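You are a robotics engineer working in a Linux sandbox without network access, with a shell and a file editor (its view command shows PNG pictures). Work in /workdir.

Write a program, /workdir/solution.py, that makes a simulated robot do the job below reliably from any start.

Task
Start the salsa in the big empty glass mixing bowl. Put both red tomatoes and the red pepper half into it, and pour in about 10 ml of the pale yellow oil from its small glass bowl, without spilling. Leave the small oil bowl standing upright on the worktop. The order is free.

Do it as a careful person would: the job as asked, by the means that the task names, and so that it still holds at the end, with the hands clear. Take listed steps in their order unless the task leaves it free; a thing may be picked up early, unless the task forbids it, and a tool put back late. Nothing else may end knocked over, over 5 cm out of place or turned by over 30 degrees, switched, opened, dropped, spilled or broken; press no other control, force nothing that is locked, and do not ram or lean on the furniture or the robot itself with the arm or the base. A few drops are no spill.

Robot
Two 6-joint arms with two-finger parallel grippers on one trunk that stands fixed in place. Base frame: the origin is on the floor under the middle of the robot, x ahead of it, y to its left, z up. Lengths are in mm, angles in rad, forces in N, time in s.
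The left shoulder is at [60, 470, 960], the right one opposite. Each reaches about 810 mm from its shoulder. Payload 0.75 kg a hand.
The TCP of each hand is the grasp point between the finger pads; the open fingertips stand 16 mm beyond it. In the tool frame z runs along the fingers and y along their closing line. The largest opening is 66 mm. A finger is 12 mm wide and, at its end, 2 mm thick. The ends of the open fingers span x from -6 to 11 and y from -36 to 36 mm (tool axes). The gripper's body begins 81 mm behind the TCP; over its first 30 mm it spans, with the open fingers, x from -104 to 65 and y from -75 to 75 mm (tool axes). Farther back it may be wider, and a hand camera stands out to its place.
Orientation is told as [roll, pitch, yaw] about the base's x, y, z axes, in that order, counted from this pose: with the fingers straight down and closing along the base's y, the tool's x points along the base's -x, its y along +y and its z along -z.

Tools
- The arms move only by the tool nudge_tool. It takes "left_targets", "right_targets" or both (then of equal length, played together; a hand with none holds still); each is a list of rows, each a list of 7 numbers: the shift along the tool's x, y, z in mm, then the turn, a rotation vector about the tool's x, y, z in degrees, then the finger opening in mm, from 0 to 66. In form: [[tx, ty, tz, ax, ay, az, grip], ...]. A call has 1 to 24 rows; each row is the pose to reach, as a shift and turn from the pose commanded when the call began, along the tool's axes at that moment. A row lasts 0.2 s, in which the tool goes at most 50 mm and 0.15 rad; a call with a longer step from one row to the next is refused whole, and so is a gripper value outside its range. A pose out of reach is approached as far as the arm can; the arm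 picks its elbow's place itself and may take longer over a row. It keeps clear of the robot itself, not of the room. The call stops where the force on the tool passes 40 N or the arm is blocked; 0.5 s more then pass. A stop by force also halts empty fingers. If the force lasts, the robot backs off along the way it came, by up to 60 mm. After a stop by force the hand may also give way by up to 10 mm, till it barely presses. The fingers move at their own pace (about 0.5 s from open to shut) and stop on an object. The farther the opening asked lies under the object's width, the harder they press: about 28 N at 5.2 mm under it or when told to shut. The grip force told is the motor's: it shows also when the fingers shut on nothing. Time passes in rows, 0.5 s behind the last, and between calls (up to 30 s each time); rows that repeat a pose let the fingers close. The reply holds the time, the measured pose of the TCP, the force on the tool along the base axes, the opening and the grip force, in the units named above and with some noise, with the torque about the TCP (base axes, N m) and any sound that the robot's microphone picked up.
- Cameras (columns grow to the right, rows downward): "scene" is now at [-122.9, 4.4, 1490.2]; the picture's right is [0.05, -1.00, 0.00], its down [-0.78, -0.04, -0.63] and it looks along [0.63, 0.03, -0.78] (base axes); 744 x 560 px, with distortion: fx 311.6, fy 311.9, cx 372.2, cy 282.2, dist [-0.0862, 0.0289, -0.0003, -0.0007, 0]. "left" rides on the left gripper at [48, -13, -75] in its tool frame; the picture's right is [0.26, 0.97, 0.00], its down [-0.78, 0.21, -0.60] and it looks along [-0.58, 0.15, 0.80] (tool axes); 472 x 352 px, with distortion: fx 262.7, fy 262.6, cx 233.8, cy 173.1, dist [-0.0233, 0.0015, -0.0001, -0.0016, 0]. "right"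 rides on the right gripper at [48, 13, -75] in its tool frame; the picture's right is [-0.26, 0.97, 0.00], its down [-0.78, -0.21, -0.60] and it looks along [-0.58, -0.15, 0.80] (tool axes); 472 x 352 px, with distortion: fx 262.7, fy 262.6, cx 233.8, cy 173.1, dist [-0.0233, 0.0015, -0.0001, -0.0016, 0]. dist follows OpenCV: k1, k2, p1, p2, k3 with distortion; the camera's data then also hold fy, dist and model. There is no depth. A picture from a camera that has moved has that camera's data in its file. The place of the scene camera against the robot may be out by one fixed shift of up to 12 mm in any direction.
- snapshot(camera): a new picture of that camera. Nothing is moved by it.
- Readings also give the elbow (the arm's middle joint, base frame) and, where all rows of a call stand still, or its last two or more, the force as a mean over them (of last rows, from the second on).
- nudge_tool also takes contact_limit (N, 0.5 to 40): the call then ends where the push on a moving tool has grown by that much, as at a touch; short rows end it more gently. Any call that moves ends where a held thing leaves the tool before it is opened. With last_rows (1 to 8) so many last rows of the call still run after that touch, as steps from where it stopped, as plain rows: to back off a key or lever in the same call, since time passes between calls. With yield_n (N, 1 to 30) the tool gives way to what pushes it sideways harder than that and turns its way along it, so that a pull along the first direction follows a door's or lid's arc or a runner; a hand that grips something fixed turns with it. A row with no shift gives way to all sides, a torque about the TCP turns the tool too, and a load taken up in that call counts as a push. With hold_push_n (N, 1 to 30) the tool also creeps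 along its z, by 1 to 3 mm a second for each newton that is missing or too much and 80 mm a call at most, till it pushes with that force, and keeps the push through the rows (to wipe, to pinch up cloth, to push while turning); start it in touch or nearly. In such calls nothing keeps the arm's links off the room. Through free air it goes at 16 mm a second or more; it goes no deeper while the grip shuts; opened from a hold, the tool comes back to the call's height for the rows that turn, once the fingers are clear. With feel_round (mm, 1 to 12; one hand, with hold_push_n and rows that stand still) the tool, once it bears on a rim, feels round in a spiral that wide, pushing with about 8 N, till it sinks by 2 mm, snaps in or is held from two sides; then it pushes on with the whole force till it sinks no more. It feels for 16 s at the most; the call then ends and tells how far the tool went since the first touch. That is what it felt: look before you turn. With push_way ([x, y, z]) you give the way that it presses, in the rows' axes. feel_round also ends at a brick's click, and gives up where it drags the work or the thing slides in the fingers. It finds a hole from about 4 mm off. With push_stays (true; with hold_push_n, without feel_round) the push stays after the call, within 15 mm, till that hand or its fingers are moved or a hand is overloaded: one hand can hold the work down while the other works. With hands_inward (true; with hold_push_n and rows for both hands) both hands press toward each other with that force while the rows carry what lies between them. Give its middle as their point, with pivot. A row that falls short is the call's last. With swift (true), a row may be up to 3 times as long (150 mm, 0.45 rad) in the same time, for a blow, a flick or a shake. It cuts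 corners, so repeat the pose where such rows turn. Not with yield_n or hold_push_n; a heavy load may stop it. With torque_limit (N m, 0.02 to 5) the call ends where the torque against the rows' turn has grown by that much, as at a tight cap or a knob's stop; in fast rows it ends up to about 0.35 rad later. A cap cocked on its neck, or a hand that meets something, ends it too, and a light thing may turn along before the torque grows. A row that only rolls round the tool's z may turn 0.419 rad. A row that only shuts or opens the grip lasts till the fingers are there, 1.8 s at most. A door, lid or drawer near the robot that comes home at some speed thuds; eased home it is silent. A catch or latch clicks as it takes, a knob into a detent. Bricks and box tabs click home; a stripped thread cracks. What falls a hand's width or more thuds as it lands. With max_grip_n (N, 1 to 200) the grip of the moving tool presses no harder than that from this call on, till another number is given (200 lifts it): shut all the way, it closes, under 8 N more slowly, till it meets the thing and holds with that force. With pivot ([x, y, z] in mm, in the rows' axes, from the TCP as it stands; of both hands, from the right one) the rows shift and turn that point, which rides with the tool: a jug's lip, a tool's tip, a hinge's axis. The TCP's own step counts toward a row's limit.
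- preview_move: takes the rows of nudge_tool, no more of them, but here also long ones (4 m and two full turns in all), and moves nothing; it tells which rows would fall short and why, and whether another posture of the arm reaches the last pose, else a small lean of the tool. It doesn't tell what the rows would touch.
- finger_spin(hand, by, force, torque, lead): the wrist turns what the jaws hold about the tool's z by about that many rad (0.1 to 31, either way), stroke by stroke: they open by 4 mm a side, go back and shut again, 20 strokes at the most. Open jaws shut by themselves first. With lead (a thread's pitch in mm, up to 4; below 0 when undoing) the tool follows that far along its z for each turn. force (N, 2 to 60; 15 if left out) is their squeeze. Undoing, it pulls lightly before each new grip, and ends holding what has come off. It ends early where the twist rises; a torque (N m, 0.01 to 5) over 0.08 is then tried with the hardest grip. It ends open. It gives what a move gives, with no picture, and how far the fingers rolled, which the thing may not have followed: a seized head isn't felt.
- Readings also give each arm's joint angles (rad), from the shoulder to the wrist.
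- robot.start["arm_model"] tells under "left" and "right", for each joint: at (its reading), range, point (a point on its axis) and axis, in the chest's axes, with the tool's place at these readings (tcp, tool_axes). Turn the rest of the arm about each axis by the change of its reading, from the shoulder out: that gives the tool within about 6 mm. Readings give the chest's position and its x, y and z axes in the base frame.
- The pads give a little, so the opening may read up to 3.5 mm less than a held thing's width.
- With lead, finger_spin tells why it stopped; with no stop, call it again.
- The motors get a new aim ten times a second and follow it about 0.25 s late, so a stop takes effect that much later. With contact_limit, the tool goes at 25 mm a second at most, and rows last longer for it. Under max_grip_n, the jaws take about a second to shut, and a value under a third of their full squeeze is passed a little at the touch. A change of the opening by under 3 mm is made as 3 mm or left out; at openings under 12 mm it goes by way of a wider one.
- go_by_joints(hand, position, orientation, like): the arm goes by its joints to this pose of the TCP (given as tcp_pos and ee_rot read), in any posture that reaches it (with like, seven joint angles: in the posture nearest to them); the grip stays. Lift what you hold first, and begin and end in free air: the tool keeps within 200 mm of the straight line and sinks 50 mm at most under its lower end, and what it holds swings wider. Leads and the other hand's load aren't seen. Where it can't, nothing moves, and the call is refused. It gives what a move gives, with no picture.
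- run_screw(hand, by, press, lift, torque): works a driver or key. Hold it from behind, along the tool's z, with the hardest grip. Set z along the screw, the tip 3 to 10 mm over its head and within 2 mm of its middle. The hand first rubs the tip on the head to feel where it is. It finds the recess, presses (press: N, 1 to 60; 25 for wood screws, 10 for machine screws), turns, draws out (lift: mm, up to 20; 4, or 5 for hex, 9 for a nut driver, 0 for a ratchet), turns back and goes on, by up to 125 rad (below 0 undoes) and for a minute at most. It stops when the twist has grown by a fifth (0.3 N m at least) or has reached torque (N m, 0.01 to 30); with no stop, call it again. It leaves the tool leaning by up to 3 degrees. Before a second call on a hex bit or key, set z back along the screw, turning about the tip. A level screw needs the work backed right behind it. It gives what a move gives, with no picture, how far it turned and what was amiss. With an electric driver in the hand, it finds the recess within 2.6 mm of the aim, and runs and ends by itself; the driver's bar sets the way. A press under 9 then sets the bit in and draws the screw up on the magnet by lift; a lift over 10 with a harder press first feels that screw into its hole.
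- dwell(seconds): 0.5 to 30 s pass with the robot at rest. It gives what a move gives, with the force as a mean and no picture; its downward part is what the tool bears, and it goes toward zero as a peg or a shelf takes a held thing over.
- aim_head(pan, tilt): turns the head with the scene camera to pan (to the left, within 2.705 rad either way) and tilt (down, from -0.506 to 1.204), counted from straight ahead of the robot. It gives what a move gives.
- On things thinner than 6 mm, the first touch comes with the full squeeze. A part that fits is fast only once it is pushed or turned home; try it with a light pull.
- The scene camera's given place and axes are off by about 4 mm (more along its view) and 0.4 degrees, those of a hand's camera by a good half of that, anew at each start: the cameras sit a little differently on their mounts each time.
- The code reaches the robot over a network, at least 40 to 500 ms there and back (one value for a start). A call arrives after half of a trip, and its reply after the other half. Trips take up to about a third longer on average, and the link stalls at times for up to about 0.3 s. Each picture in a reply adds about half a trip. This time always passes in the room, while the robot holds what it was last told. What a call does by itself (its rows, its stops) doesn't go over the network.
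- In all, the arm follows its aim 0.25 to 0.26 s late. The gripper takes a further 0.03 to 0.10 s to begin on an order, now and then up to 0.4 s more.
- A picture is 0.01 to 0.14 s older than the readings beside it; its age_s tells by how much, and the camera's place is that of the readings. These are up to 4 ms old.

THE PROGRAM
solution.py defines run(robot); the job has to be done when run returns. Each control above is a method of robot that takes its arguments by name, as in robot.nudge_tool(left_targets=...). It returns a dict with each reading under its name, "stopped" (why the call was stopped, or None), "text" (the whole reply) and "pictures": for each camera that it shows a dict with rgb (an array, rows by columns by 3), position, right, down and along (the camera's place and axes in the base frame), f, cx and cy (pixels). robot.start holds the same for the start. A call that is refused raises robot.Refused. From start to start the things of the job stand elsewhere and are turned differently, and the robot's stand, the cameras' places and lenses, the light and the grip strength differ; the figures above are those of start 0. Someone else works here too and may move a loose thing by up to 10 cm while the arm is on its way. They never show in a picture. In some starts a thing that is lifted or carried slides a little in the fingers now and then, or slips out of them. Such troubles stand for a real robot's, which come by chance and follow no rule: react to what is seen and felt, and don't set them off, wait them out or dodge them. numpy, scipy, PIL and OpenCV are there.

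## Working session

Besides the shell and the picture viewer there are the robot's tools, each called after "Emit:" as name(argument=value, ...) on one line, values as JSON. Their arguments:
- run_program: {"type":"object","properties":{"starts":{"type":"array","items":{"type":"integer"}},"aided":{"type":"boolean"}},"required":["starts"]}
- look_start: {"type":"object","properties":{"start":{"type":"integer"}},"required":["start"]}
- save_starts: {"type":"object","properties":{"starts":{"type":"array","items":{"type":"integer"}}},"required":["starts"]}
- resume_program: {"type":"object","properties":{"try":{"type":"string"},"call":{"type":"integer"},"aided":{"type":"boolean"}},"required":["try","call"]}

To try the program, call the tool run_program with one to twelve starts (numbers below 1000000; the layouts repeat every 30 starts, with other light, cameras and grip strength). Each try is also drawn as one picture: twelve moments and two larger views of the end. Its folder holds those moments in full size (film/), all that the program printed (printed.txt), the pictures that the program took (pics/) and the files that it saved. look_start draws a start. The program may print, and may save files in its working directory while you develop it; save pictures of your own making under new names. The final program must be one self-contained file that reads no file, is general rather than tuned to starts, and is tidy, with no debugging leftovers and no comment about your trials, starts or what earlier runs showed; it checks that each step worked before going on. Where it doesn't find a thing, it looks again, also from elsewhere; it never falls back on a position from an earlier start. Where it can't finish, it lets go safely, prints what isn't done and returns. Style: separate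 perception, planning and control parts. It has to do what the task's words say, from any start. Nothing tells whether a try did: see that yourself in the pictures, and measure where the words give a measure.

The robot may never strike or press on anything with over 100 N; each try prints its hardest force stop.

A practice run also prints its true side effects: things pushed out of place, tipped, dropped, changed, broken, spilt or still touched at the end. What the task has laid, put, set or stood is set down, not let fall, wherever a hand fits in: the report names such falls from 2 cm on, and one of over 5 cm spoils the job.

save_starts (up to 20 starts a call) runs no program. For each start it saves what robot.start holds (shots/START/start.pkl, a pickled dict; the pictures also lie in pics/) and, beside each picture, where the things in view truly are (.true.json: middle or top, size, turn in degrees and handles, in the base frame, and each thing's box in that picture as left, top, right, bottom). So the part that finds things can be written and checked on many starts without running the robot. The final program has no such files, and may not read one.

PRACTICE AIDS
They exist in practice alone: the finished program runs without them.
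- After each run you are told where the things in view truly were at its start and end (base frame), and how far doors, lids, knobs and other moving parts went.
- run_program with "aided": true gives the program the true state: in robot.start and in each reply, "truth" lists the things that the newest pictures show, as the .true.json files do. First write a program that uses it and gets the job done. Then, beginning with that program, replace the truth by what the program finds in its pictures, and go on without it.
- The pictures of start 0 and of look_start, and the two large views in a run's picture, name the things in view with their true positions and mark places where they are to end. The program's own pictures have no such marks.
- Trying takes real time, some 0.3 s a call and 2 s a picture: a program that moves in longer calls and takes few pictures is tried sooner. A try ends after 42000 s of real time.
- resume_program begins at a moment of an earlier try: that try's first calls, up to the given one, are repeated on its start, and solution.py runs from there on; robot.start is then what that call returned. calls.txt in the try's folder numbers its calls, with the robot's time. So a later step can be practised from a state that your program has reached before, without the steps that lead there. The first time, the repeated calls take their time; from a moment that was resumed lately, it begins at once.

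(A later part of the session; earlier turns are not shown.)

```bash
cd /workdir; ls; wc -l src/*; cat build.sh; cat src/e_arm.py
```

```text
__pycache__
build.sh
ex1.py
ex2.py
ex3.py
ex4.py
ex5.py
ex6.py
ex7.py
ex8.py
exq.py
fake.py
hull.npy
lay.py
ld.py
lib0.py
mk.py
mkspill.sh
mont.py
pics
pm.py
runs
shots
show.py
solution.py
src
src_v1
start0
t1.py
t10.py
t11.py
t12.py
t13.py
t14.py
t15.py
t16.py
t17.py
t18.py
t19.py
t2.py
t20.py
t21.py
t22.py
t23.py
t24.py
t25.py
t26.py
t27.py
t28.py
t29.py
t3.py
t30.py
t31.py
t32.py
t4.py
t5.py
t6.py
t7.py
t8.py
t9.py
v
vis.py
  134 src/a_base.py
  232 src/b_view.py
  266 src/c_find.py
  398 src/d_plan.py
  180 src/e_arm.py
  324 src/f_job.py
   59 src/x_dbg.py
 1593 total
#!/bin/bash
cd /workdir; cat src/[a-f]_*.py > solution.py
if [ "$1" = dbg ]; then cat src/x_dbg.py >> solution.py; fi
if [ -n "$2" ]; then cat "$2" >> solution.py; fi
python3 -m py_compile solution.py && wc -l solution.py


# ---------------------------------------------------------------- control: one arm

class Blocked(Trouble):
    """A move that the robot has stopped by itself."""


class Arm:
    """Moves one hand to true poses, leading each soft joint by what its friction and sag take."""

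    SAG = np.array([0.0, -0.008, -0.004, 0.0, 0.0, 0.0])
    FRICTION = np.array([0.003, 0.013, 0.009, 0.004, 0.006, 0.003])

    def __init__(self, robot, side):
        start = robot.start
        self.robot, self.side, self.mirror = robot, side, 1 if side == "right" else -1
        chest = Pose(start["chest position"], Rotation.from_matrix(np.array(start["chest axes"]).T).as_matrix())
        self.chain = Chain(start["arm_model"][side], chest)
        self.read(start)
        self.aim = self.reading
        picture = (start["pictures"] if side in start["pictures"] else robot.snapshot(camera=side)["pictures"])[side]
        self.calibration = Calibration(self.chain, self.reading.inverse() @ View(picture).pose)
        self.planner = Planner(self.calibration, self.mirror)
        self.home, self.way_back = Pose([300, -470 * self.mirror, 1160], FINGERS_DOWN), []
        self.sag, self.friction, self.way = self.SAG.copy(), self.FRICTION.copy(), np.zeros(6)
        self.grip, self.fingertips_seen = self.width, 0
        self.holds, self.grasp, self.held_width = None, None, 0.0

    def read(self, reply):
        self.reading = Pose(reply[self.side + "_tcp_pos"],
                            Rotation.from_euler("xyz", reply[self.side + "_ee_rot"]).as_matrix() @ FINGERS_DOWN)
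        q = np.array(reply[self.side + "_joint angles"], float)[self.chain.used]
        finer = self.chain.inverse(self.reading, q)
        self.q = finer if finer is not None and np.abs(finer - q).max() < 0.01 else q
        self.width = reply[self.side + "_width"]

    @property
    def pose(self):
        return self.calibration.tool(self.q)

    def play(self, aims, **options):
        """Sends the aims as rows."""
        for first in range(0, len(aims), 24):
            part = aims[first:first + 24]
            rows = [[*map(float, self.aim.inner(aim.p)), *map(float, np.degrees(turn_of(self.aim.R.T @ aim.R))),
                     float(self.grip)] for aim in part]
            reply = self.robot.nudge_tool(**{self.side + "_targets": rows}, **options)
            self.read(reply)
            stopped = reply["stopped"] or ""
            self.aim = self.reading if stopped else part[-1]
            if self.holds and (self.width < 0.4 * self.held_width or "left the tool" in stopped):
                lost, self.holds = self.holds, None
                raise Trouble(f"the {lost} slipped out of the {self.side} hand")
            if stopped:
                raise Blocked(f"the {self.side} arm was {stopped}")

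    def track(self, poses, step, swing):
        """Joint readings along straight lines through the poses, easing in and out."""
        poses = [self.pose] + list(poses)
        spans = [max(d / step, a / swing, 1e-6) for d, a in (u.gap(v) for u, v in zip(poses, poses[1:]))]
        marks = np.r_[0, np.cumsum(spans)]
        count = int(np.ceil(marks[-1])) + (2 if marks[-1] > 0.5 else 0)
        speeds = np.minimum(1, np.minimum(np.arange(1, count + 1), np.arange(count, 0, -1)) / 3)
        q, track = self.q, []
        for mark in np.cumsum(speeds) / speeds.sum() * marks[-1]:
            k = min(int(np.searchsorted(marks, mark)), len(spans)) - 1
            pose = poses[k].toward(poses[k + 1], (mark - marks[k]) / spans[k])
            q = self.calibration.joints(self.planner.within_reach(pose, 12), q)
            if q is None or not self.chain.allows(q, -0.03):
                raise Trouble(f"the {self.side} arm cannot reach along its way")
            track.append(q)
        return track

    def follow(self, poses, step, swing):
        last, aims, moved = self.q, [], np.zeros(6, bool)
        for q in self.track(poses, step, swing):
            goes = np.abs(q - last) > 0.0012
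            moved |= goes
            self.way, last = np.where(goes, np.sign(q - last), self.way), np.where(goes, q, last)
            aims += subdivide([aims[-1] if aims else self.aim, self.leading(q)], 45, 0.14)[1:]
        self.play(aims + aims[-1:])
        miss = np.clip(q - self.q, -0.02, 0.02) * moved
        self.sag = np.clip(self.sag + 0.6 * miss, self.SAG - 0.03, self.SAG + 0.03)
        self.friction = np.clip(self.friction + 0.3 * miss * self.way, 0.3 * self.FRICTION, 2.5 * self.FRICTION)
        if np.abs(q - self.q).max() > 0.035:
            # More than friction explains: the robot has cut the command short, so take it from the readings.
            self.aim = self.leading(self.q)

    def leading(self, q):
        return self.chain.forward(q + self.sag + self.way * self.friction)[0]

    def rest_of(self, way):
        """The part of the way that lies ahead of the hand."""
        way, here = subdivide(way, 10, 0.05), self.pose
        nearest = np.argmin([np.dot(here.gap(pose), (1, 150)) for pose in way])
        return way[min(nearest + 1, len(way) - 1):]

    def go(self, *poses, within=None, step=30.0, swing=0.09, stops=4):
        """Moves through the poses and, with a tolerance, corrects until the last is met.

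        In free air a stop comes from the joints' friction, so the move is taken up again after that many of them.
        """
        corrections = 4 if within else 0
        while True:
            start = self.pose
            try:
                self.follow(poses, step, swing)
            except Blocked:
                if self.planner.spare_reach(self.pose) < self.planner.spare + 20:
                    self.planner.spare = min(self.planner.spare + 3, 40)
                if stops == 0:
                    raise
                poses, stops = self.rest_of([start, *poses]), stops - 1
                continue
            distance, angle = self.pose.gap(poses[-1])
            if corrections == 0 or (distance < within and angle < within / 150):
                return
            poses, corrections = poses[-1:], corrections - 1

    def descend(self, *poses, **options):
        """Goes in among the things, and remembers the way out."""
        self.way_back = [*poses[::-1], self.pose, *self.way_back[1:]]
        self.go(*poses, stops=0, **options)

    def withdraw(self):
        """Goes back out along the way that it remembers."""
        if self.way_back:
            self.go(*self.rest_of(self.way_back), step=14, swing=0.04)
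        self.way_back = []

    def travel(self, goal, **options):
        """Moves from one high pose to another, over everything. The oil bowl goes straight, which keeps it upright."""
        shape = hand_shape(OPEN, self.mirror)
        if self.holds == "oil bowl":
            self.go(goal, step=15, swing=0.04, **options)
        elif self.holds:
            self.go(*self.planner.crossing(self.q, goal, np.vstack([shape, self.grasp.shape])), step=22, swing=0.07, **options)
        else:
            self.go(*self.planner.crossing(self.q, goal, shape), step=36, swing=0.11, **options)

    def park(self):
        """Takes the hand out of the way, if it is empty."""
        self.withdraw()
        if not self.holds:
            self.grip = OPEN
            if self.pose.gap(self.home)[0] > 40:
                self.travel(self.home)

    def take(self, name, grasp, force, least, most):
        """Shuts the fingers on a thing whose width should lie between least and most."""
        self.grip = 0.0
        self.play([self.aim] * 3, max_grip_n=force)
        if not least < self.width < most:
            self.let_go(grasp.opening)
            raise Trouble(f"the fingers missed the {name}")
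        self.holds, self.grasp, self.held_width = name, grasp, self.width

    def let_go(self, opening):
        self.holds, self.grip = None, opening
        self.play([self.aim] * 3)

    def look(self, worktop):
        """A new picture of this hand's camera, with its true pose."""
        view = View(self.robot.snapshot(camera=self.side)["pictures"][self.side])
        read = view.pose @ self.calibration.mount.inverse()
        q = self.chain.inverse(read, self.q)
        if q is not None and np.abs(q - self.q).max() < 0.03:
            self.q = q
        if self.width > OPEN - 1 and self.fingertips_seen < 6:
            for tip, pixel in fingertips(view, self.calibration.camera_on_tool(), self.mirror):
                self.calibration.learn_fingertip(view, tip, pixel)
                self.fingertips_seen += 1
        view.pose = self.calibration.camera(self.q)
        cov = worktop.locate(view, self.calibration.count < 2, [(self.pose.p, 30)] if self.holds else [])
        view.located = cov is not None
        if view.located:
            self.calibration.learn(self.q, view.pose, cov)
            view.pose = self.calibration.camera(self.q)
        return view
```

```bash
cd /workdir; cat src/f_job.py; cat src/x_dbg.py
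```

```text
# ---------------------------------------------------------------- control: the job

OIL_WANTED = 10.0
GENTLE_GRIP, FULL_GRIP = 4.5, 200.0
SLANTS = [(0, 0), (0, 0), (0.25, 0), (-0.2, 0.15), (0, -0.25), (0, 0.25)]


def planned(plan, what):
    if plan is None:
        raise Trouble(f"no way was found to {what}")
    return plan


class Job:
    def __init__(self, robot):
        self.robot = robot
        self.arms = [Arm(robot, "right"), Arm(robot, "left")]
        self.survey = None
        self.oil_arm, self.oil_radii, self.oil_standing = None, [], True
        self.put_in, self.attempts = 0, []

    # ------------------------------------------------------------ looking

    def park(self):
        for arm in self.arms:
            arm.park()

    def room(self, without=None):
        lumps = [(thing.centre, 25, TOP + 46) if thing.kind == "tomato" else (thing.centre, 36, TOP + 31)
                 for thing in self.survey.vegetables]
        if self.survey.oil is not None:
            lumps.append((self.survey.oil, 43, TOP + SMALL_HEIGHT))
        room = Room(self.survey.bowl, lumps)
        return room if without is None else room.without(without)

    def nearest_first(self, point):
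        return sorted(self.arms, key=lambda arm: norm(point - arm.chain.shoulder))

    def look_at(self, arm, target, slant=(0, 0)):
        """An empty hand's picture of the target from above, taken into the survey."""
        arm.withdraw()
        arm.grip = OPEN
        room = None if self.survey.bowl is None else self.room()
        arm.travel(planned(arm.planner.viewpoint(room, target, slant), "look at a spot"))
        view = arm.look(self.survey.worktop)
        self.survey.update(view)
        return view

    def search(self, found):
        """Looks from the head, then from each hand all over the worktop, until found() is true."""
        self.park()
        for _ in range(2):
            self.survey.update()
            if found():
                return True
        for arm in self.arms:
            for x, y in ((350, 350), (560, 350), (520, 130), (350, 110)):
                self.look_at(arm, np.array([x, -y * arm.mirror, TOP]))
                if found():
                    self.park()
                    return True
            arm.park()
        return False

    def get_bearings(self):
        """Maps the worktop and looks for the mixing bowl. Tells whether it was found."""
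        self.park()
        self.survey = Survey(self.robot)
        for arm in self.arms:
            arm.look(self.survey.worktop)
        return self.search(lambda: self.survey.bowl is not None)

    # ------------------------------------------------------------ carrying

    def enter_bowl(self, arm, plan):
        """Takes the load along the way in of plan(), and plans anew if the mixing bowl is moved. Returns the plan."""
        for _ in range(5):
            bowl, chosen = self.survey.bowl, plan()
            arm.travel(chosen.way_in[0])
            arm.look(self.survey.worktop)
            if not self.survey.update(holding=arm.holds) or norm(self.survey.bowl - bowl) > 7:
                continue
            arm.descend(*chosen.way_in[1:], step=10, swing=0.03, within=2.5)
            self.survey.update(holding=arm.holds)
            if norm(self.survey.bowl - bowl) <= 7:
                return chosen
            arm.withdraw()
        raise Trouble("the mixing bowl was not seen standing still")

    def put_down(self, arm):
        """Sets what the hand holds back on the worktop, and takes the hand away."""
        arm.withdraw()
        name, grasp = arm.holds, arm.grasp
        grasp = arm.planner.put_back(self.room(without=grasp.place()), grasp) or grasp
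        arm.travel(grasp.way_out[2])
        arm.look(self.survey.worktop)
        arm.descend(grasp.way_out[1], step=12, within=2)
        arm.descend(grasp.pose, step=3, within=1.5)
        arm.let_go(grasp.opening)
        if name == "oil bowl":
            self.survey.oil = at_height(grasp.place(), TOP + 15)
        arm.way_back = grasp.way_in[::-1]
        arm.withdraw()

    # ------------------------------------------------------------ the oil

    def oil_in_bowl(self, gauging):
        return oil_volume(self.oil_radii[gauging] / self.oil_arm.calibration.scale())

    def oil_poured(self):
        return self.oil_in_bowl(0) - self.oil_in_bowl(-1) if self.oil_radii else 0.0

    def gauge_oil(self, arm):
        """Measures the oil in the standing small bowl, and returns the bowl's foot."""
        readings = []
        for slant in SLANTS:
            view = self.look_at(arm, self.survey.oil, slant)
            result = measure_oil(view, self.survey.oil, arm.calibration.scale())
            if result and view.located:
                foot = result[0]
                self.survey.oil = foot + 15 * UP
                readings = [reading for reading in readings if norm(reading[0] - foot) < 4]
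                if unit(view.pose.p - foot)[2] > 0.88:
                    readings.append(result)
            if sum(share > 0.8 for _, _, share in readings) >= 2:
                break
        if not readings:
            self.survey.not_oil.append(self.survey.oil)
            self.survey.oil = None
            raise Trouble("the oil could not be measured")
        feet, radii, shares = zip(*readings)
        self.oil_radii.append(np.average(radii, weights=np.array(shares) ** 8))
        self.oil_standing = True
        return feet[-1]

    def pouring_tilt(self):
        return pouring_tilt(self.oil_in_bowl(0) - OIL_WANTED) - 0.017

    def pinch_oil_bowl(self, arm, foot):
        """Takes the small bowl by its wall, and returns its pose on the tool."""
        grasp = planned(arm.planner.pinch(self.room(without=foot), foot, self.pouring_tilt()), "take the oil bowl")
        arm.grip = grasp.opening
        arm.travel(grasp.way_in[0])
        for pose, step, within, allowed in zip(grasp.way_in[1:], (16, 8), (2, 1.2), (4, 3)):
            arm.descend(pose, step=step, within=within)
            result = measure_oil(arm.look(self.survey.worktop), foot + 15 * UP, arm.calibration.scale())
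            if result is None or norm(result[0] - foot) > allowed:
                raise Trouble("the oil bowl is no longer where it was")
        arm.take("oil bowl", grasp, FULL_GRIP, 1, 9)
        held = arm.pose.inverse() @ Pose(foot, np.eye(3))
        arm.grasp = Grasp(grasp.way_in[:2] + [arm.pose], grasp.way_out, grasp.opening, held.outer(SMALL_BOWL_SHAPE))
        arm.way_back, self.oil_standing = grasp.way_out, False
        arm.go(grasp.way_out[1], step=6, swing=0.02)
        arm.withdraw()
        return held

    def tip_oil_bowl(self, arm, held):
        """Carries the held bowl over the mixing bowl, tilts it till it keeps what it should, and rights it again."""
        pour = self.enter_bowl(arm, lambda: planned(
            arm.planner.pour(self.room(without=self.survey.oil), arm.pose, held, self.pouring_tilt()), "pour"))
        tilt = self.pouring_tilt()
        try:
            arm.go(*pour.tilting(0.3, tilt - 0.04), step=5, swing=0.015)
            arm.go(pour.pose(tilt), step=2, swing=0.006)
            self.robot.dwell(seconds=8)
        finally:
            arm.go(*arm.rest_of(pour.tilting(tilt, 0.3)), step=5, swing=0.03)
            self.robot.dwell(seconds=2)

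    def pour_oil(self):
        """One round of gauging and pouring. Tells whether enough oil is in."""
        if self.survey.oil is None and not self.search(lambda: self.survey.oil is not None):
            raise Trouble("the oil bowl was not found")
        arm = self.oil_arm = self.nearest_first(self.survey.oil)[0]
        foot = self.gauge_oil(arm)
        if self.oil_poured() > OIL_WANTED - 2:
            return True
        self.tip_oil_bowl(arm, self.pinch_oil_bowl(arm, foot))
        self.put_down(arm)
        return False

    # ------------------------------------------------------------ the vegetables

    def choose_arms(self, thing, contents):
        """The arm that takes the thing, and the one that can lay it low into the mixing bowl."""
        room, routes = self.room(without=thing.centre), []
        for taker in self.nearest_first(thing.centre):
            grasp = taker.planner.grasp_vegetable(room, thing)
            others = [arm for arm in self.arms if arm is not taker and thing.kind == "tomato"]
            for layer in [taker] + others if grasp else []:
                release = layer.planner.release(room, room.bowl + contents, grasp.shape, OPEN)
                if release and release.fall < 20 and layer is taker:
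                    return taker, layer
                if release:
                    routes.append((release.fall + 12 * (layer is not taker), taker, layer))
        return planned(min(routes, key=lambda route: route[0], default=None), f"move the {thing.kind}")[1:]

    def take_vegetable(self, arm, thing):
        for slant in SLANTS[1:4]:
            view = self.look_at(arm, thing.centre, slant)
            near = [other for other in find_vegetables(view) if norm(other.centre - thing.centre) < 25]
            if near and view.located:
                break
        else:
            raise Trouble(f"the {thing.kind} is no longer where it was")
        thing = near[0]
        grasp = planned(arm.planner.grasp_vegetable(self.room(without=thing.centre), thing), f"take the {thing.kind}")
        arm.travel(grasp.way_in[0])
        arm.descend(grasp.way_in[1], step=16, within=2)
        grasp = grasp.shifted(self.offset(arm, thing.kind, grasp.pose.outer(grasp.shape), 8))
        arm.descend(grasp.pose, step=8, within=1.5)
        self.offset(arm, thing.kind, grasp.pose.outer(grasp.shape), 9)
        arm.take(thing.kind, grasp, GENTLE_GRIP, 25, OPEN - 1)
        self.survey.vegetables = [other for other in self.survey.vegetables if norm(other.centre - thing.centre) > 35]
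        arm.way_back = grasp.way_out
        arm.withdraw()

    def offset(self, arm, kind, points, allowed):
        """How far the hand's camera sees a vegetable from the points at which it is expected."""
        shift = vegetable_shift(arm.look(self.survey.worktop), points)
        if shift is None or norm(shift) > allowed:
            raise Trouble(f"the {kind} is no longer where it was")
        return shift

    def hand_over(self, giver, taker):
        """Passes a tomato to the hand that reaches better into the mixing bowl."""
        ball = giver.grasp.shape.mean(0)
        offer, take = planned(giver.planner.meeting(taker.planner, self.survey.bowl, ball), "pass the tomato on")
        grasp = planned(taker.planner.free_place(self.room()), "lay the tomato aside if need be")
        giver.travel(offer)
        giver.look(self.survey.worktop)
        giver.go(offer, within=2)
        taker.travel(take.shifted(-70 * take.R[:, 2]))
        taker.look(self.survey.worktop)
        taker.descend(take.shifted(-45 * take.R[:, 2]), step=12, within=2)
        shift = self.offset(taker, "tomato", giver.pose.outer(giver.grasp.shape), 14)
        taker.descend(take.shifted(shift), step=8, within=1.5)
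        self.offset(taker, "tomato", giver.pose.outer(giver.grasp.shape) + shift, 8)
        taker.take("tomato", grasp, GENTLE_GRIP, 35, 56)
        taker.way_back, giver.way_back = [], [offer, offer.shifted(-70 * offer.R[:, 2])]
        giver.let_go(OPEN)
        giver.park()

    def lay_in_bowl(self, arm, contents):
        opening = min(OPEN, round(arm.width) + 14)
        release = self.enter_bowl(arm, lambda: planned(
            arm.planner.release(self.room(), self.survey.bowl + contents, arm.grasp.shape, opening), "reach into the bowl"))
        arm.descend(release.pose, step=6, within=3)
        arm.let_go(opening)
        arm.withdraw()

    def add_vegetable(self):
        """One round of looking and moving a vegetable. Tells whether none is left outside the bowl."""
        if not self.search(lambda: self.survey.vegetables or self.put_in >= 3) or not self.survey.vegetables:
            return True
        thing = min(self.survey.vegetables, key=lambda thing: (
            sum(norm(thing.centre - place) < 40 for place in self.attempts) // 2, thing.kind != "tomato", thing.centre[0]))
        self.attempts.append(thing.centre)
        area, balls = bowl_contents(self.survey.scene, self.survey.bowl)
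        contents = np.reshape(balls, (-1, 3))
        taker, layer = self.choose_arms(thing, contents)
        self.take_vegetable(taker, thing)
        try:
            if layer is not taker:
                self.hand_over(taker, layer)
            self.lay_in_bowl(layer, contents)
        finally:
            self.clear_hands()
            self.put_in += bowl_contents(self.survey.scene, self.survey.bowl)[0] > area + 500
        return False

    # ------------------------------------------------------------ the whole

    def clear_hands(self):
        """Sets down whatever is held, takes both hands out of the way and looks again."""
        for arm in sorted(self.arms, key=lambda arm: arm.holds is not None):
            for _ in range(4):
                try:
                    if arm.holds:
                        self.put_down(arm)
                    arm.park()
                    break
                except (Trouble, self.robot.Refused):
                    arm.way_back = [arm.pose, arm.planner.raised(arm.pose, hand_shape(OPEN, arm.mirror))]
        if self.survey:
            self.survey.update()

    def repeat(self, step, rounds):
        """Repeats a step until it reports success; after trouble the hands are cleared and the next round looks anew."""
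        for _ in range(rounds):
            try:
                if step():
                    return True
            except (Trouble, self.robot.Refused) as trouble:
                print(f"Trying again: {trouble}.")
                self.clear_hands()
            if any(arm.holds for arm in self.arms):
                break
        return False

    def left_to_do(self):
        left = [f"the {arm.holds} could not be set down" for arm in self.arms if arm.holds]
        left += [f"a {thing.kind} lies outside the bowl" for thing in self.survey.vegetables]
        if self.put_in + len(self.survey.vegetables) < 3:
            left.append(f"only {self.put_in} of the three vegetables were seen to go in")
        if not self.oil_standing:
            left.append("the oil bowl was not seen standing again, so the oil that went in is not known")
        elif abs(self.oil_poured() - OIL_WANTED) > 3:
            left.append(f"{self.oil_poured():.0f} ml of oil went in instead of {OIL_WANTED:.0f}")
        return left


def run(robot):
    job = Job(robot)
    if not job.repeat(job.get_bearings, 2):
        print("Not done: the mixing bowl was not found.")
        return
    job.repeat(job.pour_oil, 7)
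    job.repeat(job.add_vegetable, 10)
    job.clear_hands()
    left = job.left_to_do()
    print("Not done: " + "; ".join(left) + "." if left else f"Done, with {job.oil_poured():.1f} ml of oil.")


import pickle, time, traceback
np.set_printoptions(suppress=True, precision=2, linewidth=200)
LOG=[]; CALLS=[]
class Rec:
    def __init__(s,r): s.r=r; s.start=r.start; s.Refused=r.Refused; s.n=0; s.t=0; s.truth=r.start.get('truth')
    def __getattr__(s,name):
        f=getattr(s.r,name)
        def g(**kw):
            if s.n>int(LIMIT): raise KeyboardInterrupt('too many calls')
            rep=f(**kw); s.n+=1; s.t=rep.get('t',s.t)
            if 'truth' in rep: s.truth=rep['truth']
            if name in('nudge_tool','dwell'):
                s.rep=rep; CALLS.append((s.n,name,kw,{k:v for k,v in rep.items() if k not in('pictures','text','truth')}))
                for line in rep['text'].split('\n'):
                    if line and not line.startswith(('t:','left_','right_','chest','head','left joints','right joints','truth')) and 'stops so far' not in line: print('  [%d] TEXT'%s.n,line[:120])
            if name=='snapshot': s.pic=rep['pictures'][kw['camera']]
            return rep
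        return g
LIMIT=400
def PR(p): return (p.p,p.R)
def keep(robot,tag,view,**kw):
    LOG.append(dict(tag=tag,n=robot.n,t=robot.t,pic=robot.pic,pose=PR(view.pose),truth=robot.truth,**kw))
def caller():
    return '/'.join(f.name for f in traceback.extract_stack()[:-2] if f.name in vars(Job) and f.name not in('repeat',))
_go,_look,_scene,_take,_let,_update=Arm.go,Arm.look,Survey.from_head,Arm.take,Arm.let_go,Survey.update
def go(arm,*poses,**kw):
    n=arm.robot.n; _go(arm,*poses,**kw); a=arm.pose; b=poses[-1]; r=arm.robot.rep
    print('[%d %.0fs] go'%(arm.robot.n,arm.robot.t),caller().split('/')[-1],arm.side[0],b.p.round(),'lean %.2f'%np.arccos(-b.R[2,2]),'sp %.0f'%arm.planner.spare_reach(a),'calls',arm.robot.n-n,'err',(a.p-b.p).round(1),np.degrees(turn_of(a.R@b.R.T)).round(1),'w',arm.width,'F %.0f'%norm(np.array(r[arm.side+'_contact_force'])))
def look(arm,W):
    e=arm.calibration.camera(arm.q); v=_look(arm,W)
    print('[%d] look'%arm.robot.n,arm.side[0],v.located,'upd',(v.pose.p-e.p).round(1),np.degrees(turn_of(v.pose.R@e.R.T)).round(1),'scale %.4f+-%.4f'%(arm.calibration.scale(),arm.calibration.cov[12,12]**.5))
    keep(arm.robot,caller(),v,side=arm.side,tool=PR(arm.pose),q=arm.q,width=arm.width,x=arm.calibration.x.copy(),located=v.located,holds=arm.holds,shape=arm.grasp.shape if arm.holds else None)
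    return v
def scene(s):
    v=_scene(s); keep(s.robot,'scene '+caller(),v,side='scene'); return v
def take(arm,*a):
    try: _take(arm,*a)
    finally: print('[%d] TAKE'%arm.robot.n,a[0],arm.width,arm.robot.rep[arm.side+'_finger_force'])
def let(arm,o):
    w=arm.width; _let(arm,o); print('[%d] LETGO'%arm.robot.n,w,'->',arm.width)
def update(s,*a,**k):
    r=_update(s,*a,**k); print('   survey',r,'bowl',None if s.bowl is None else s.bowl[:2],'oil',None if s.oil is None else s.oil[:2].round(),[(t.kind[:3],*map(int,t.centre[:2].round())) for t in s.vegetables]); return r
Arm.go,Arm.look,Survey.from_head,Arm.take,Arm.let_go,Survey.update=go,look,scene,take,let,update
def spy(name,show=lambda r,a:r,owner=None):
    f=getattr(owner,name) if owner else globals()[name]
    def g(*a,**k):
        r=f(*a,**k); print('  ',name,None if r is None else show(r,a)); return r
    if owner: setattr(owner,name,g)
    else: globals()[name]=g
spy('measure_oil',lambda r,a:'%s %.2f ml share %.2f'%(r[0][:2],oil_volume(r[1]/a[2]),r[2])); spy('vegetable_shift'); spy('bowl_contents',lambda r,a:(r[0],[b[:2] for b in r[1]])); spy('pouring_tilt',lambda r,a:np.degrees(r))
spy('release',lambda r,a:'fall %.0f at %s'%(r.fall,(r.pose.outer(a[3]).mean(0)-a[1].bowl).round()),Planner)
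_run=run
def run(robot):
    robot=Rec(robot)
    try: _run(robot)
    except KeyboardInterrupt as e: print(e)
    finally: pickle.dump((robot.start,LOG),open('log.pkl','wb')); pickle.dump(CALLS,open('calls.pkl','wb'))
```

```bash
cd /workdir; cat src/d_plan.py
```

```text
# ---------------------------------------------------------------- planning: shapes and obstacles

BOWL_FLOOR = TOP + 6
SAFE = TOP + BIG_HEIGHT + 20     # things travel above this height
PAD = np.array([3.3, 0.0, 0.0])  # the middle between the finger pads, on the tool
BALL = PAD + [0.0, 0.0, 6.0]     # the middle of a held tomato, on the tool


def along(corners, spacing):
    """Points on the lines from corner to corner."""
    corners = np.array(corners, float)
    return np.vstack([np.linspace(a, b, int(norm(b - a) / spacing) + 2) for a, b in zip(corners, corners[1:])])


def rings(levels, count=16):
    return np.vstack([radius * heading(np.arange(count) * 2 * np.pi / count) + height * UP for radius, height in levels])


@lru_cache(None)
def hand_shape(opening, mirror):
    """Points on the hand's outline, in the tool's frame."""
    finger = [(16, -1, 9, 36), (0, -7, 11, 41), (-20, -14, 17, 49), (-40, -21, 25, 59), (-55, -27, 29, 62), (-72, -23, 21, 60)]
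    parts = [along([(level[edge], side * (level[3] - (OPEN - opening) / 2), level[0]) for level in finger], 10)
             for edge in (1, 2) for side in (-1, 1)]
    boxes = [(-23, 23, -76, 76, (-79, -99)), (-30, 30, -30, 30, (-79,)), (38, 62, 2, 22, (-72, -92)),
             (-112, -60, -23, 23, (-96, -136)), (-42, 25, -25, 25, (-99, -135)), (-28, 28, -28, 28, (-165, -200))]
    for x0, x1, y0, y1, levels in boxes:
        parts += [along([(x0, y0, z), (x1, y0, z), (x1, y1, z), (x0, y1, z), (x0, y0, z)], 16) for z in levels]
    return np.unique(np.vstack(parts), axis=0) * [1, mirror, 1]


def vegetable_shape(thing):
    """Points on a vegetable as it lies."""
    if thing.kind == "tomato":
        return thing.centre + 24.5 * rings([(np.cos(a), 0.92 * np.sin(a)) for a in np.linspace(-1.5, 1.5, 7)], 10)
    outline = thing.outline[::max(1, len(thing.outline) // 16)] - thing.centre
    return thing.centre + np.vstack([outline * share - UP * depth for share, depth in ((1, 0), (0.9, 13), (0.6, 24), (0.25, 28))])


SMALL_BOWL_SHAPE = rings([(25, 0), (33, 12), (38, 26), (41, 29), (41, 38)])


class Room:
    """What a hand has to keep clear of: the mixing bowl's wall, and lumps given as (middle, radius, top)."""

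    WALL = np.array([(0, 3), (48, 3), (60, 11), (73, 26), (83, 41), (90, 56), (95, 72), (97, 80), (100, 84), (100, 96)])
    GAPS = cv2.distanceTransform(cv2.polylines(np.ones((300, 300), np.uint8), [WALL.astype(np.int32)], False, 0),
                                 cv2.DIST_L2, 5) - 3

    def __init__(self, bowl, lumps=()):
        self.bowl = bowl
        self.lumps = np.array([(*centre[:2], radius, top) for centre, radius, top in lumps]).reshape(-1, 4)

    def without(self, point):
        return Room(self.bowl, [(lump, lump[2], lump[3]) for lump in self.lumps if norm(lump[:2] - point[:2]) > 25])

    def clearance(self, points):
        """The least gap between these points and any obstacle; below 0 where they meet one."""
        points = points[points[:, 2] < SAFE]
        if len(points) == 0:
            return 20.0
        radius = np.hypot(points[:, 0] - self.bowl[0], points[:, 1] - self.bowl[1])
        gap = self.GAPS[np.clip(points[:, 2] - TOP + 0.5, 0, 299).astype(int), np.minimum(radius + 0.5, 299).astype(int)].min()
        if len(self.lumps):
            aside = norm(points[:, None, :2] - self.lumps[:, :2]) - self.lumps[:, 2]
            gap = min(gap, np.maximum(aside, points[:, None, 2] - self.lumps[:, 3]).min())
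        return float(gap)

    def resting_heights(self, contents, places, shapes, margin):
        """How low each shape's origin can come over each place, over the bowl and the balls that lie in it."""
        grid = plane_grid(self.bowl - 250, self.bowl + 250, 2, 0)[..., :2]
        profile = TOP + np.where(self.GAPS < margin, np.arange(300)[:, None], 0).max(0)
        floor = profile[np.minimum(norm(grid - self.bowl[:2]) + 0.5, 299).astype(int)]
        for ball in contents:
            rise = (TOMATO_RADIUS + margin / 2) ** 2 - norm(grid - ball[:2]) ** 2
            floor = np.maximum(floor, (ball[2] + np.sqrt(np.abs(rise))) * (rise > 0))
        heights = []
        for place in places:
            cells = np.clip((place[:, None, :2] + shapes[..., :2] - grid[0, 0]) / 2 + 0.5, 0, 249).astype(int)
            heights.append((floor[cells[..., 0], cells[..., 1]] - shapes[..., 2]).max(1))
        return np.array(heights)

    def cost(self, way, shape, wanted=10.0):
        """What it costs to move the shape along the way: nothing with the wanted gap, everything with none."""
        gap = self.clearance(way[-1].outer(shape))
        if gap > 0:
            for pose in subdivide(way, 15, 0.15):
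                gap = min(gap, self.clearance(pose.outer(shape)))
        return np.inf if gap <= 0 else (max(0.0, wanted - gap) / 4) ** 2


def subdivide(way, step, swing):
    poses = [way[0]]
    for a, b in zip(way, way[1:]):
        distance, angle = a.gap(b)
        count = int(max(distance / step, angle / swing)) + 1
        poses += [a.toward(b, (k + 1) / count) for k in range(count)]
    return poses


# ---------------------------------------------------------------- planning: ways of one hand

def cheapest(costs, complete, tries=20000):
    """The best plan, or None. complete(index, spare) gives a candidate's extra cost and plan, or None."""
    best, best_cost = None, np.inf
    for flat in np.argsort(costs, axis=None)[:tries]:
        index = np.unravel_index(flat, costs.shape)
        if costs[index] >= best_cost - 0.1:
            break
        result = complete(*index, best_cost - costs[index])
        if result:
            best_cost, best = costs[index] + result[0], result[1]
    return best


class Grasp:
    """How to take a thing: the way in, the way out, the opening, and the thing's shape on the tool."""

    def __init__(self, way_in, way_out, opening, shape):
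        self.way_in, self.way_out, self.opening, self.shape = way_in, way_out, opening, shape
        self.pose = way_in[-1]

    def place(self):
        return self.pose.outer(self.shape).mean(0)

    def shifted(self, shift):
        return Grasp(*([pose.shifted(shift) for pose in way] for way in (self.way_in, self.way_out)), self.opening, self.shape)


class Release:
    """How to lay a thing into the mixing bowl: the way in, the pose in which to let go, and how far it then drops."""

    def __init__(self, way_in, pose, fall):
        self.way_in, self.pose, self.fall = way_in, pose, fall


class Planner:
    """Searches for poses and ways that one arm can reach and that keep clear of the room."""

    LEANS = (0.15, 0.3, 0.42, 0.54, 0.66, 0.78, 0.9, 1.0)

    def __init__(self, calibration, mirror):
        self.calibration, self.chain, self.mirror = calibration, calibration.chain, mirror
        # The reach that is left unused: in a stretched arm the joints' friction reads as a force that stops it.
        self.spare = 25.0
        turns = [(0.0, 0.0)] + [(side, lean) for lean in self.LEANS for side in np.arange(-6, 6) * np.pi / 6]
        self.axes = np.array([tool_axes(side, lean, side - twist) for side, lean in turns for twist in np.arange(-7, 8) * 0.39])

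    def azimuth(self, point):
        return bearing(point - self.calibration.shoulder())

    def axes_at(self, point):
        return turn(UP * self.azimuth(point)) @ self.axes

    def strain(self, places, axes):
        """How awkward tool poses are: leaning, twisted or near the end of the arm's reach. Infinite beyond it."""
        arm = places + axes @ self.chain.wrist - self.calibration.shoulder()
        spare = self.calibration.reach() - norm(arm)
        side = np.cross(UP, unit(arm * [1, 1, 0]))
        lean = np.arccos(np.clip(-axes[..., 2, 2], -1, 1))
        twist = np.arctan2(np.sum(axes[..., 0] * side, -1), np.sum(axes[..., 1] * side, -1))
        cost = (lean / 0.6) ** 2 + (np.sum(axes[..., 2] * side, -1) / 0.6) ** 2 + (twist / 1.8) ** 2
        return np.where(spare > self.spare, cost + (np.maximum(55 - spare, 0) / 22) ** 2, np.inf)

    def spare_reach(self, pose):
        return self.calibration.reach() - norm(pose.outer(self.chain.wrist) - self.calibration.shoulder())

    def within_reach(self, pose, spare):
        """The pose, drawn level toward the shoulder until that much of the arm's reach is left."""
        arm = pose.outer(self.chain.wrist) - self.calibration.shoulder()
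        allowed = np.sqrt(max((self.calibration.reach() - spare) ** 2 - arm[2] ** 2, 0))
        return pose.shifted(-unit(at_height(arm, 0)) * max(0.0, norm(arm[:2]) - allowed))

    def lifted(self, pose, height):
        """A pose that much higher, in which the arm is not stretched farther than is easy, or than it was."""
        return self.within_reach(pose.shifted(UP * height), np.clip(self.spare_reach(pose), self.spare, 45))

    def raised(self, pose, shape):
        return self.lifted(pose, max(0.0, SAFE - pose.outer(shape)[:, 2].min()))

    def can_follow(self, way):
        q = None
        for pose in subdivide(way, 60, 0.4):
            q = self.calibration.joints(pose, q)
            if q is None or not self.chain.allows(q, 0.07) or q[4] < 0.25:
                return False
        return True

    def crossing(self, q, goal, shape):
        """Poses from these readings to the goal's posture, on a way by the joints that stays high."""
        end = self.calibration.joints(goal)
        if end is None:
            raise Trouble("a pose is out of reach")
        shares = np.linspace(0, 1, int(np.abs(end - q).max() / 0.15) + 3)
        for arch in np.arange(0, 0.5, 0.05):
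            way = [self.calibration.tool(q + t * (end - q) - np.eye(6)[1] * arch * np.sin(np.pi * t)) for t in shares]
            lowest = [pose.outer(shape)[:, 2].min() for pose in way]
            if min(lowest) > min(lowest[0], lowest[-1], SAFE) - 3:
                break
        return way[1:-1] + [goal]

    def viewpoint(self, room, target, slant=(0, 0)):
        """A high pose from which the camera sees the target between the open fingers, from above or at a slant."""
        camera, hand, axes = self.calibration.camera_on_tool(), hand_shape(OPEN, self.mirror), self.axes_at(target)
        sights = axes @ camera.R @ unit(np.array([0, -0.33, 1]))
        drop = ((camera.p - hand) @ axes[:, 2].T).max(0)
        distances = np.maximum(205, (SAFE + drop - target[2]) / np.maximum(-sights[:, 2], 0.1))
        places = target - sights * distances[:, None] - axes @ camera.p
        costs = self.strain(places, axes) + 12 * norm(sights - [*slant, -1]) ** 2

        def complete(i, spare):
            line = target - sights[i] * np.arange(30, 150, 8)[:, None]
            extra = 0 if room is None else np.clip(25 - Room(room.bowl).clearance(line), 0, 25) / 10
            pose = Pose(places[i], axes[i])
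            return (extra, pose) if extra < spare and self.can_follow([pose]) else None

        return cheapest(costs, complete)

    def complete_grasp(self, room, pose, opening, back, body, spare):
        """The extra cost and the Grasp that end at this pose, or None. The body is the thing's shape as it lies."""
        hand = hand_shape(opening, self.mirror)
        if pose.outer(hand)[:, 2].min() < TOP + 3 or room.clearance(pose.outer(hand)) <= 0:
            return None
        near = pose.shifted(-back * pose.R[:, 2])
        way_in = [self.raised(near, hand), near, pose]
        cost = room.cost(way_in, hand)
        if cost >= spare:
            return None
        # What stands under the mixing bowl's rim is first drawn out from under it.
        overhang = max(0.0, BIG_RIM + 12 - norm((body - room.bowl)[:, :2]).min())
        free = pose.shifted(12 * UP + overhang * unit(at_height(body.mean(0) - room.bowl, 0)))
        shape = pose.inner(body)
        loaded = np.vstack([hand, shape])
        way_out = [pose, free, self.raised(free, loaded)]
        cost += room.cost(way_out[1:], loaded, 6)
        if cost >= spare or not self.can_follow(way_in + way_out[1:]):
            return None
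        return cost, Grasp(way_in, way_out, opening, shape)

    def grasp_vegetable(self, room, thing):
        if thing.kind == "tomato":
            axes = self.axes_at(thing.centre)
            middles, costs = thing.centre + 3 * UP - 3 * axes[:, :, 2], (axes[:, 2, 1] / 0.35) ** 2
        else:
            options = [(middle, tool_axes(angle + flip - np.pi / 2, lean), cost)
                       for middle, angle, cost in spans(thing) for flip in (0, np.pi) for lean in np.arange(-0.9, 0.91, 0.15)]
            if not options:
                return None
            middles, axes, costs = map(np.array, zip(*options))
        places, body = middles - axes @ PAD, vegetable_shape(thing)
        return cheapest(costs + self.strain(places, axes),
                        lambda i, spare: self.complete_grasp(room, Pose(places[i], axes[i]), OPEN, 52, body, spare))

    def release(self, room, contents, shape, opening):
        """The Release that lays the held shape lowest into the mixing bowl, or None."""
        hand, axes = hand_shape(opening, self.mirror), self.axes_at(room.bowl)
        axes = axes[self.strain(room.bowl + 50 * UP - 45 * heading(self.azimuth(room.bowl)), axes) < 6]
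        spots = np.vstack([rings([(radius, 0)], max(1, radius // 3)) for radius in (0, 16, 26, 34, 42, 50)])
        places = room.bowl + spots[:, None] - axes @ shape.mean(0)
        for points, margin, first in ((shape, 3, True), (hand[hand[:, 2] > -140], 6, False)):
            heights = room.resting_heights(contents, places, points @ axes.transpose(0, 2, 1), margin)
            places[..., 2] = heights if first else np.maximum(places[..., 2], heights)
        falls = places[..., 2] + (shape @ axes[:, 2].T).min(0) - BOWL_FLOOR
        # The first thing goes to one side, which leaves room for the others.
        aside = norm(spots - 40 * heading(self.azimuth(room.bowl) + 1.1 * self.mirror)) / 16
        costs = (falls / 8) ** 2 + 0.4 * self.strain(places, axes) + (norm(spots) / 60 if len(contents) else aside)[:, None] ** 2
        loaded = np.vstack([hand, shape])

        def complete(k, i, spare):
            pose = Pose(places[k, i], axes[i])
            way = [self.raised(pose, loaded), self.lifted(pose, 35), pose]
            cost = room.cost(way[:2] + [way[1].toward(pose, 0.8)], loaded, 6)
            return (cost, Release(way[:2], pose, falls[k, i])) if cost < spare and self.can_follow(way) else None

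        return cheapest(np.where(falls < 44, costs, np.inf), complete, 1500)

    def meeting(self, other, bowl, ball):
        """Poses near the mixing bowl in which this hand offers the ball on its tool and the other takes it; or None."""
        offer = tool_axes(self.mirror * np.pi / 2, 1.0, self.mirror * np.pi / 2)
        take = tool_axes(other.mirror * np.pi / 2, 1.0, np.pi)
        spots = np.linspace(at_height(bowl, SAFE + 45), [300, 0, SAFE + 45], 16)
        costs = self.strain(spots - offer @ ball, offer) + other.strain(spots - take @ BALL, take) + norm(spots - spots[0]) / 60

        def complete(i, spare):
            poses = Pose(spots[i] - offer @ ball, offer), Pose(spots[i] - take @ BALL, take)
            return (0, poses) if self.can_follow(poses[:1]) and other.can_follow(poses[1:]) else None

        return cheapest(costs, complete)

    def free_place(self, room):
        """A Grasp, to be run backward, that lays a tomato on a free spot on this arm's side of the mixing bowl; or None."""
        for offset in plane_grid((0, 170), (90, 330), 40, 22).reshape(-1, 3):
            ball = Vegetable("tomato", room.bowl + offset * [1, -self.mirror, 1], None)
            grasp = room.clearance(vegetable_shape(ball)) > 10 and self.grasp_vegetable(room, ball)
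            if grasp:
                return grasp
        return None

    def pinch(self, room, foot, tilt):
        """A Grasp of the small bowl by its wall, from which it can be poured into the mixing bowl."""
        options = []
        for side in self.azimuth(foot) + np.arange(24) * np.pi / 12:
            outward = heading(side)
            fingers, closing = -np.cos(0.3) * UP - np.sin(0.3) * outward, np.cos(0.3) * outward - np.sin(0.3) * UP
            square = np.column_stack([np.cross(self.mirror * closing, fingers), self.mirror * closing, fingers])
            pad = foot + SMALL_HEIGHT * UP + 40.3 * outward + 8 * fingers
            for slant in (0, 0.25, -0.25, 0.5, -0.5, 0.75, -0.75):
                axes = turn(closing * slant) @ square
                options.append((pad - axes @ (PAD + [0, 0, 8]), axes, (slant / 0.25) ** 2))
        places, axes, costs = map(np.array, zip(*options))

        def complete(i, spare):
            result = self.complete_grasp(room, Pose(places[i], axes[i]), 22, 40, foot + SMALL_BOWL_SHAPE, spare)
            if result:
                grasp = result[1]
                if self.pour(room, grasp.way_out[-1], grasp.pose.inverse() @ Pose(foot, np.eye(3)), tilt):
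                    return result
            return None

        return cheapest(costs + self.strain(places, axes), complete)

    def put_back(self, room, grasp):
        """The Grasp, run backward, that sets its thing down on the nearest free spot; or None."""
        for shift in rings([(0, 0)], 1).tolist() + rings([(25, 0), (50, 0), (75, 0)], 12).tolist():
            pose = grasp.pose.shifted(shift)
            body = pose.outer(grasp.shape)
            result = room.clearance(body) > 0 and self.complete_grasp(room, pose, grasp.opening, 45, body, np.inf)
            if result:
                return result[1]
        return None

    def pour(self, room, start, held, tilt):
        """A Pour for the small bowl that sits on the tool as held, carried upright from the start pose."""
        loaded = np.vstack([hand_shape(4, self.mirror), held.outer(SMALL_BOWL_SHAPE)])
        pinched, outward = bearing(held.inner(PAD)), turn(UP * self.azimuth(room.bowl))
        sides = [(side, ((abs(side) - 1.9) / 0.5) ** 2 + 1.5 * (side < 0)) for side in (1.55, 1.9, 2.3, 2.7, -1.55, -1.9, -2.3)]
        spots = np.vstack([rings([(radius, height)], max(1, radius // 5)) for radius in (0, 25, 42)
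                           for height in (108, 122, 138)]) @ outward.T
        pours, costs = [], []
        for side, cost in sides:
            spout = held @ Pose(np.zeros(3), turn(UP * (pinched + self.mirror * side)))
            for swing in np.arange(-12, 13) * 0.2:
                pours.append(Pour(spout, bearing(start.R @ spout.R[:, 0]) + swing, room.bowl))
                costs.append(cost + (swing / 2) ** 2)
        strain = 0
        for angle in (0.3, tilt + 0.12):
            poses = [pour.pose(angle) for pour in pours]
            strain += 0.5 * self.strain(spots[:, None] + [pose.p for pose in poses], np.array([pose.R for pose in poses]))
        costs = strain + costs + ((norm(spots[:, :2]) / 35) ** 2 + ((spots[:, 2] - 108) / 20) ** 2)[:, None]

        def complete(k, i, spare):
            pour = Pour(pours[i].spout, pours[i].direction, room.bowl + spots[k])
            if room.clearance(pour.pose(tilt).outer(loaded)) <= 0:
                return None
            pour.way_in = [self.raised(pour.pose(0), loaded), self.lifted(pour.pose(0.15), 20), pour.pose(0.3)]
            way = pour.way_in + pour.tilting(0.3, tilt + 0.12)
            cost = room.cost(way, loaded, 12)
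            return (cost, pour) if cost < spare and self.can_follow([start] + way) else None

        return cheapest(costs, complete, 3000)


class Pour:
    """Tool poses that tilt the small bowl about its lip. The spout is the bowl's pose on the tool, x toward the lip."""

    def __init__(self, spout, direction, lip):
        self.spout, self.direction, self.lip, self.way_in = spout, direction, lip, []

    def pose(self, tilt):
        axes = turn(UP * self.direction) @ turn([0, tilt, 0])
        return Pose(self.lip - axes @ [SMALL_RIM, 0, SMALL_HEIGHT], axes) @ self.spout.inverse()

    def tilting(self, start, end):
        return [self.pose(tilt) for tilt in np.linspace(start, end, int(abs(end - start) / 0.12) + 2)[1:]]


def pouring_tilt(volume):
    """The tilt at which the small bowl keeps just this much oil."""
    return np.radians(np.interp(volume, [2, 6.5, 10, 14.6, 20.5, 28, 38, 50], [65, 55, 50, 45, 40, 35, 30, 25]))


def spans(thing):
    """Where the fingers can close across an outline: the middle, the closing line's bearing, and a cost."""
    outline = along(np.vstack([thing.outline, thing.outline[:1]]), 1.0) - thing.centre
    for angle in np.arange(0, np.pi, 0.13):
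        closing, aside = heading(angle), heading(angle + np.pi / 2)
        depth, offset = outline @ closing, outline @ aside
        for shift in np.arange(-12, 13, 3):
            strips = [depth[np.abs(offset - shift - nudge) < 8] for nudge in (-3, 0, 3)]
            if min(map(len, strips)) == 0:
                continue
            ends = np.array([(strip.min(), strip.max()) for strip in strips])
            width, slopes = ends[1, 1] - ends[1, 0], (ends[2] - ends[0]) / 6
            if 30 < width < OPEN - 4:
                cost = (max(width - 52, 0) / 4) ** 2 + np.sum((slopes / 0.25) ** 2) + (shift / 9) ** 2
                yield thing.centre + closing * ends[1].mean() + aside * shift - 3 * UP, angle, cost
```

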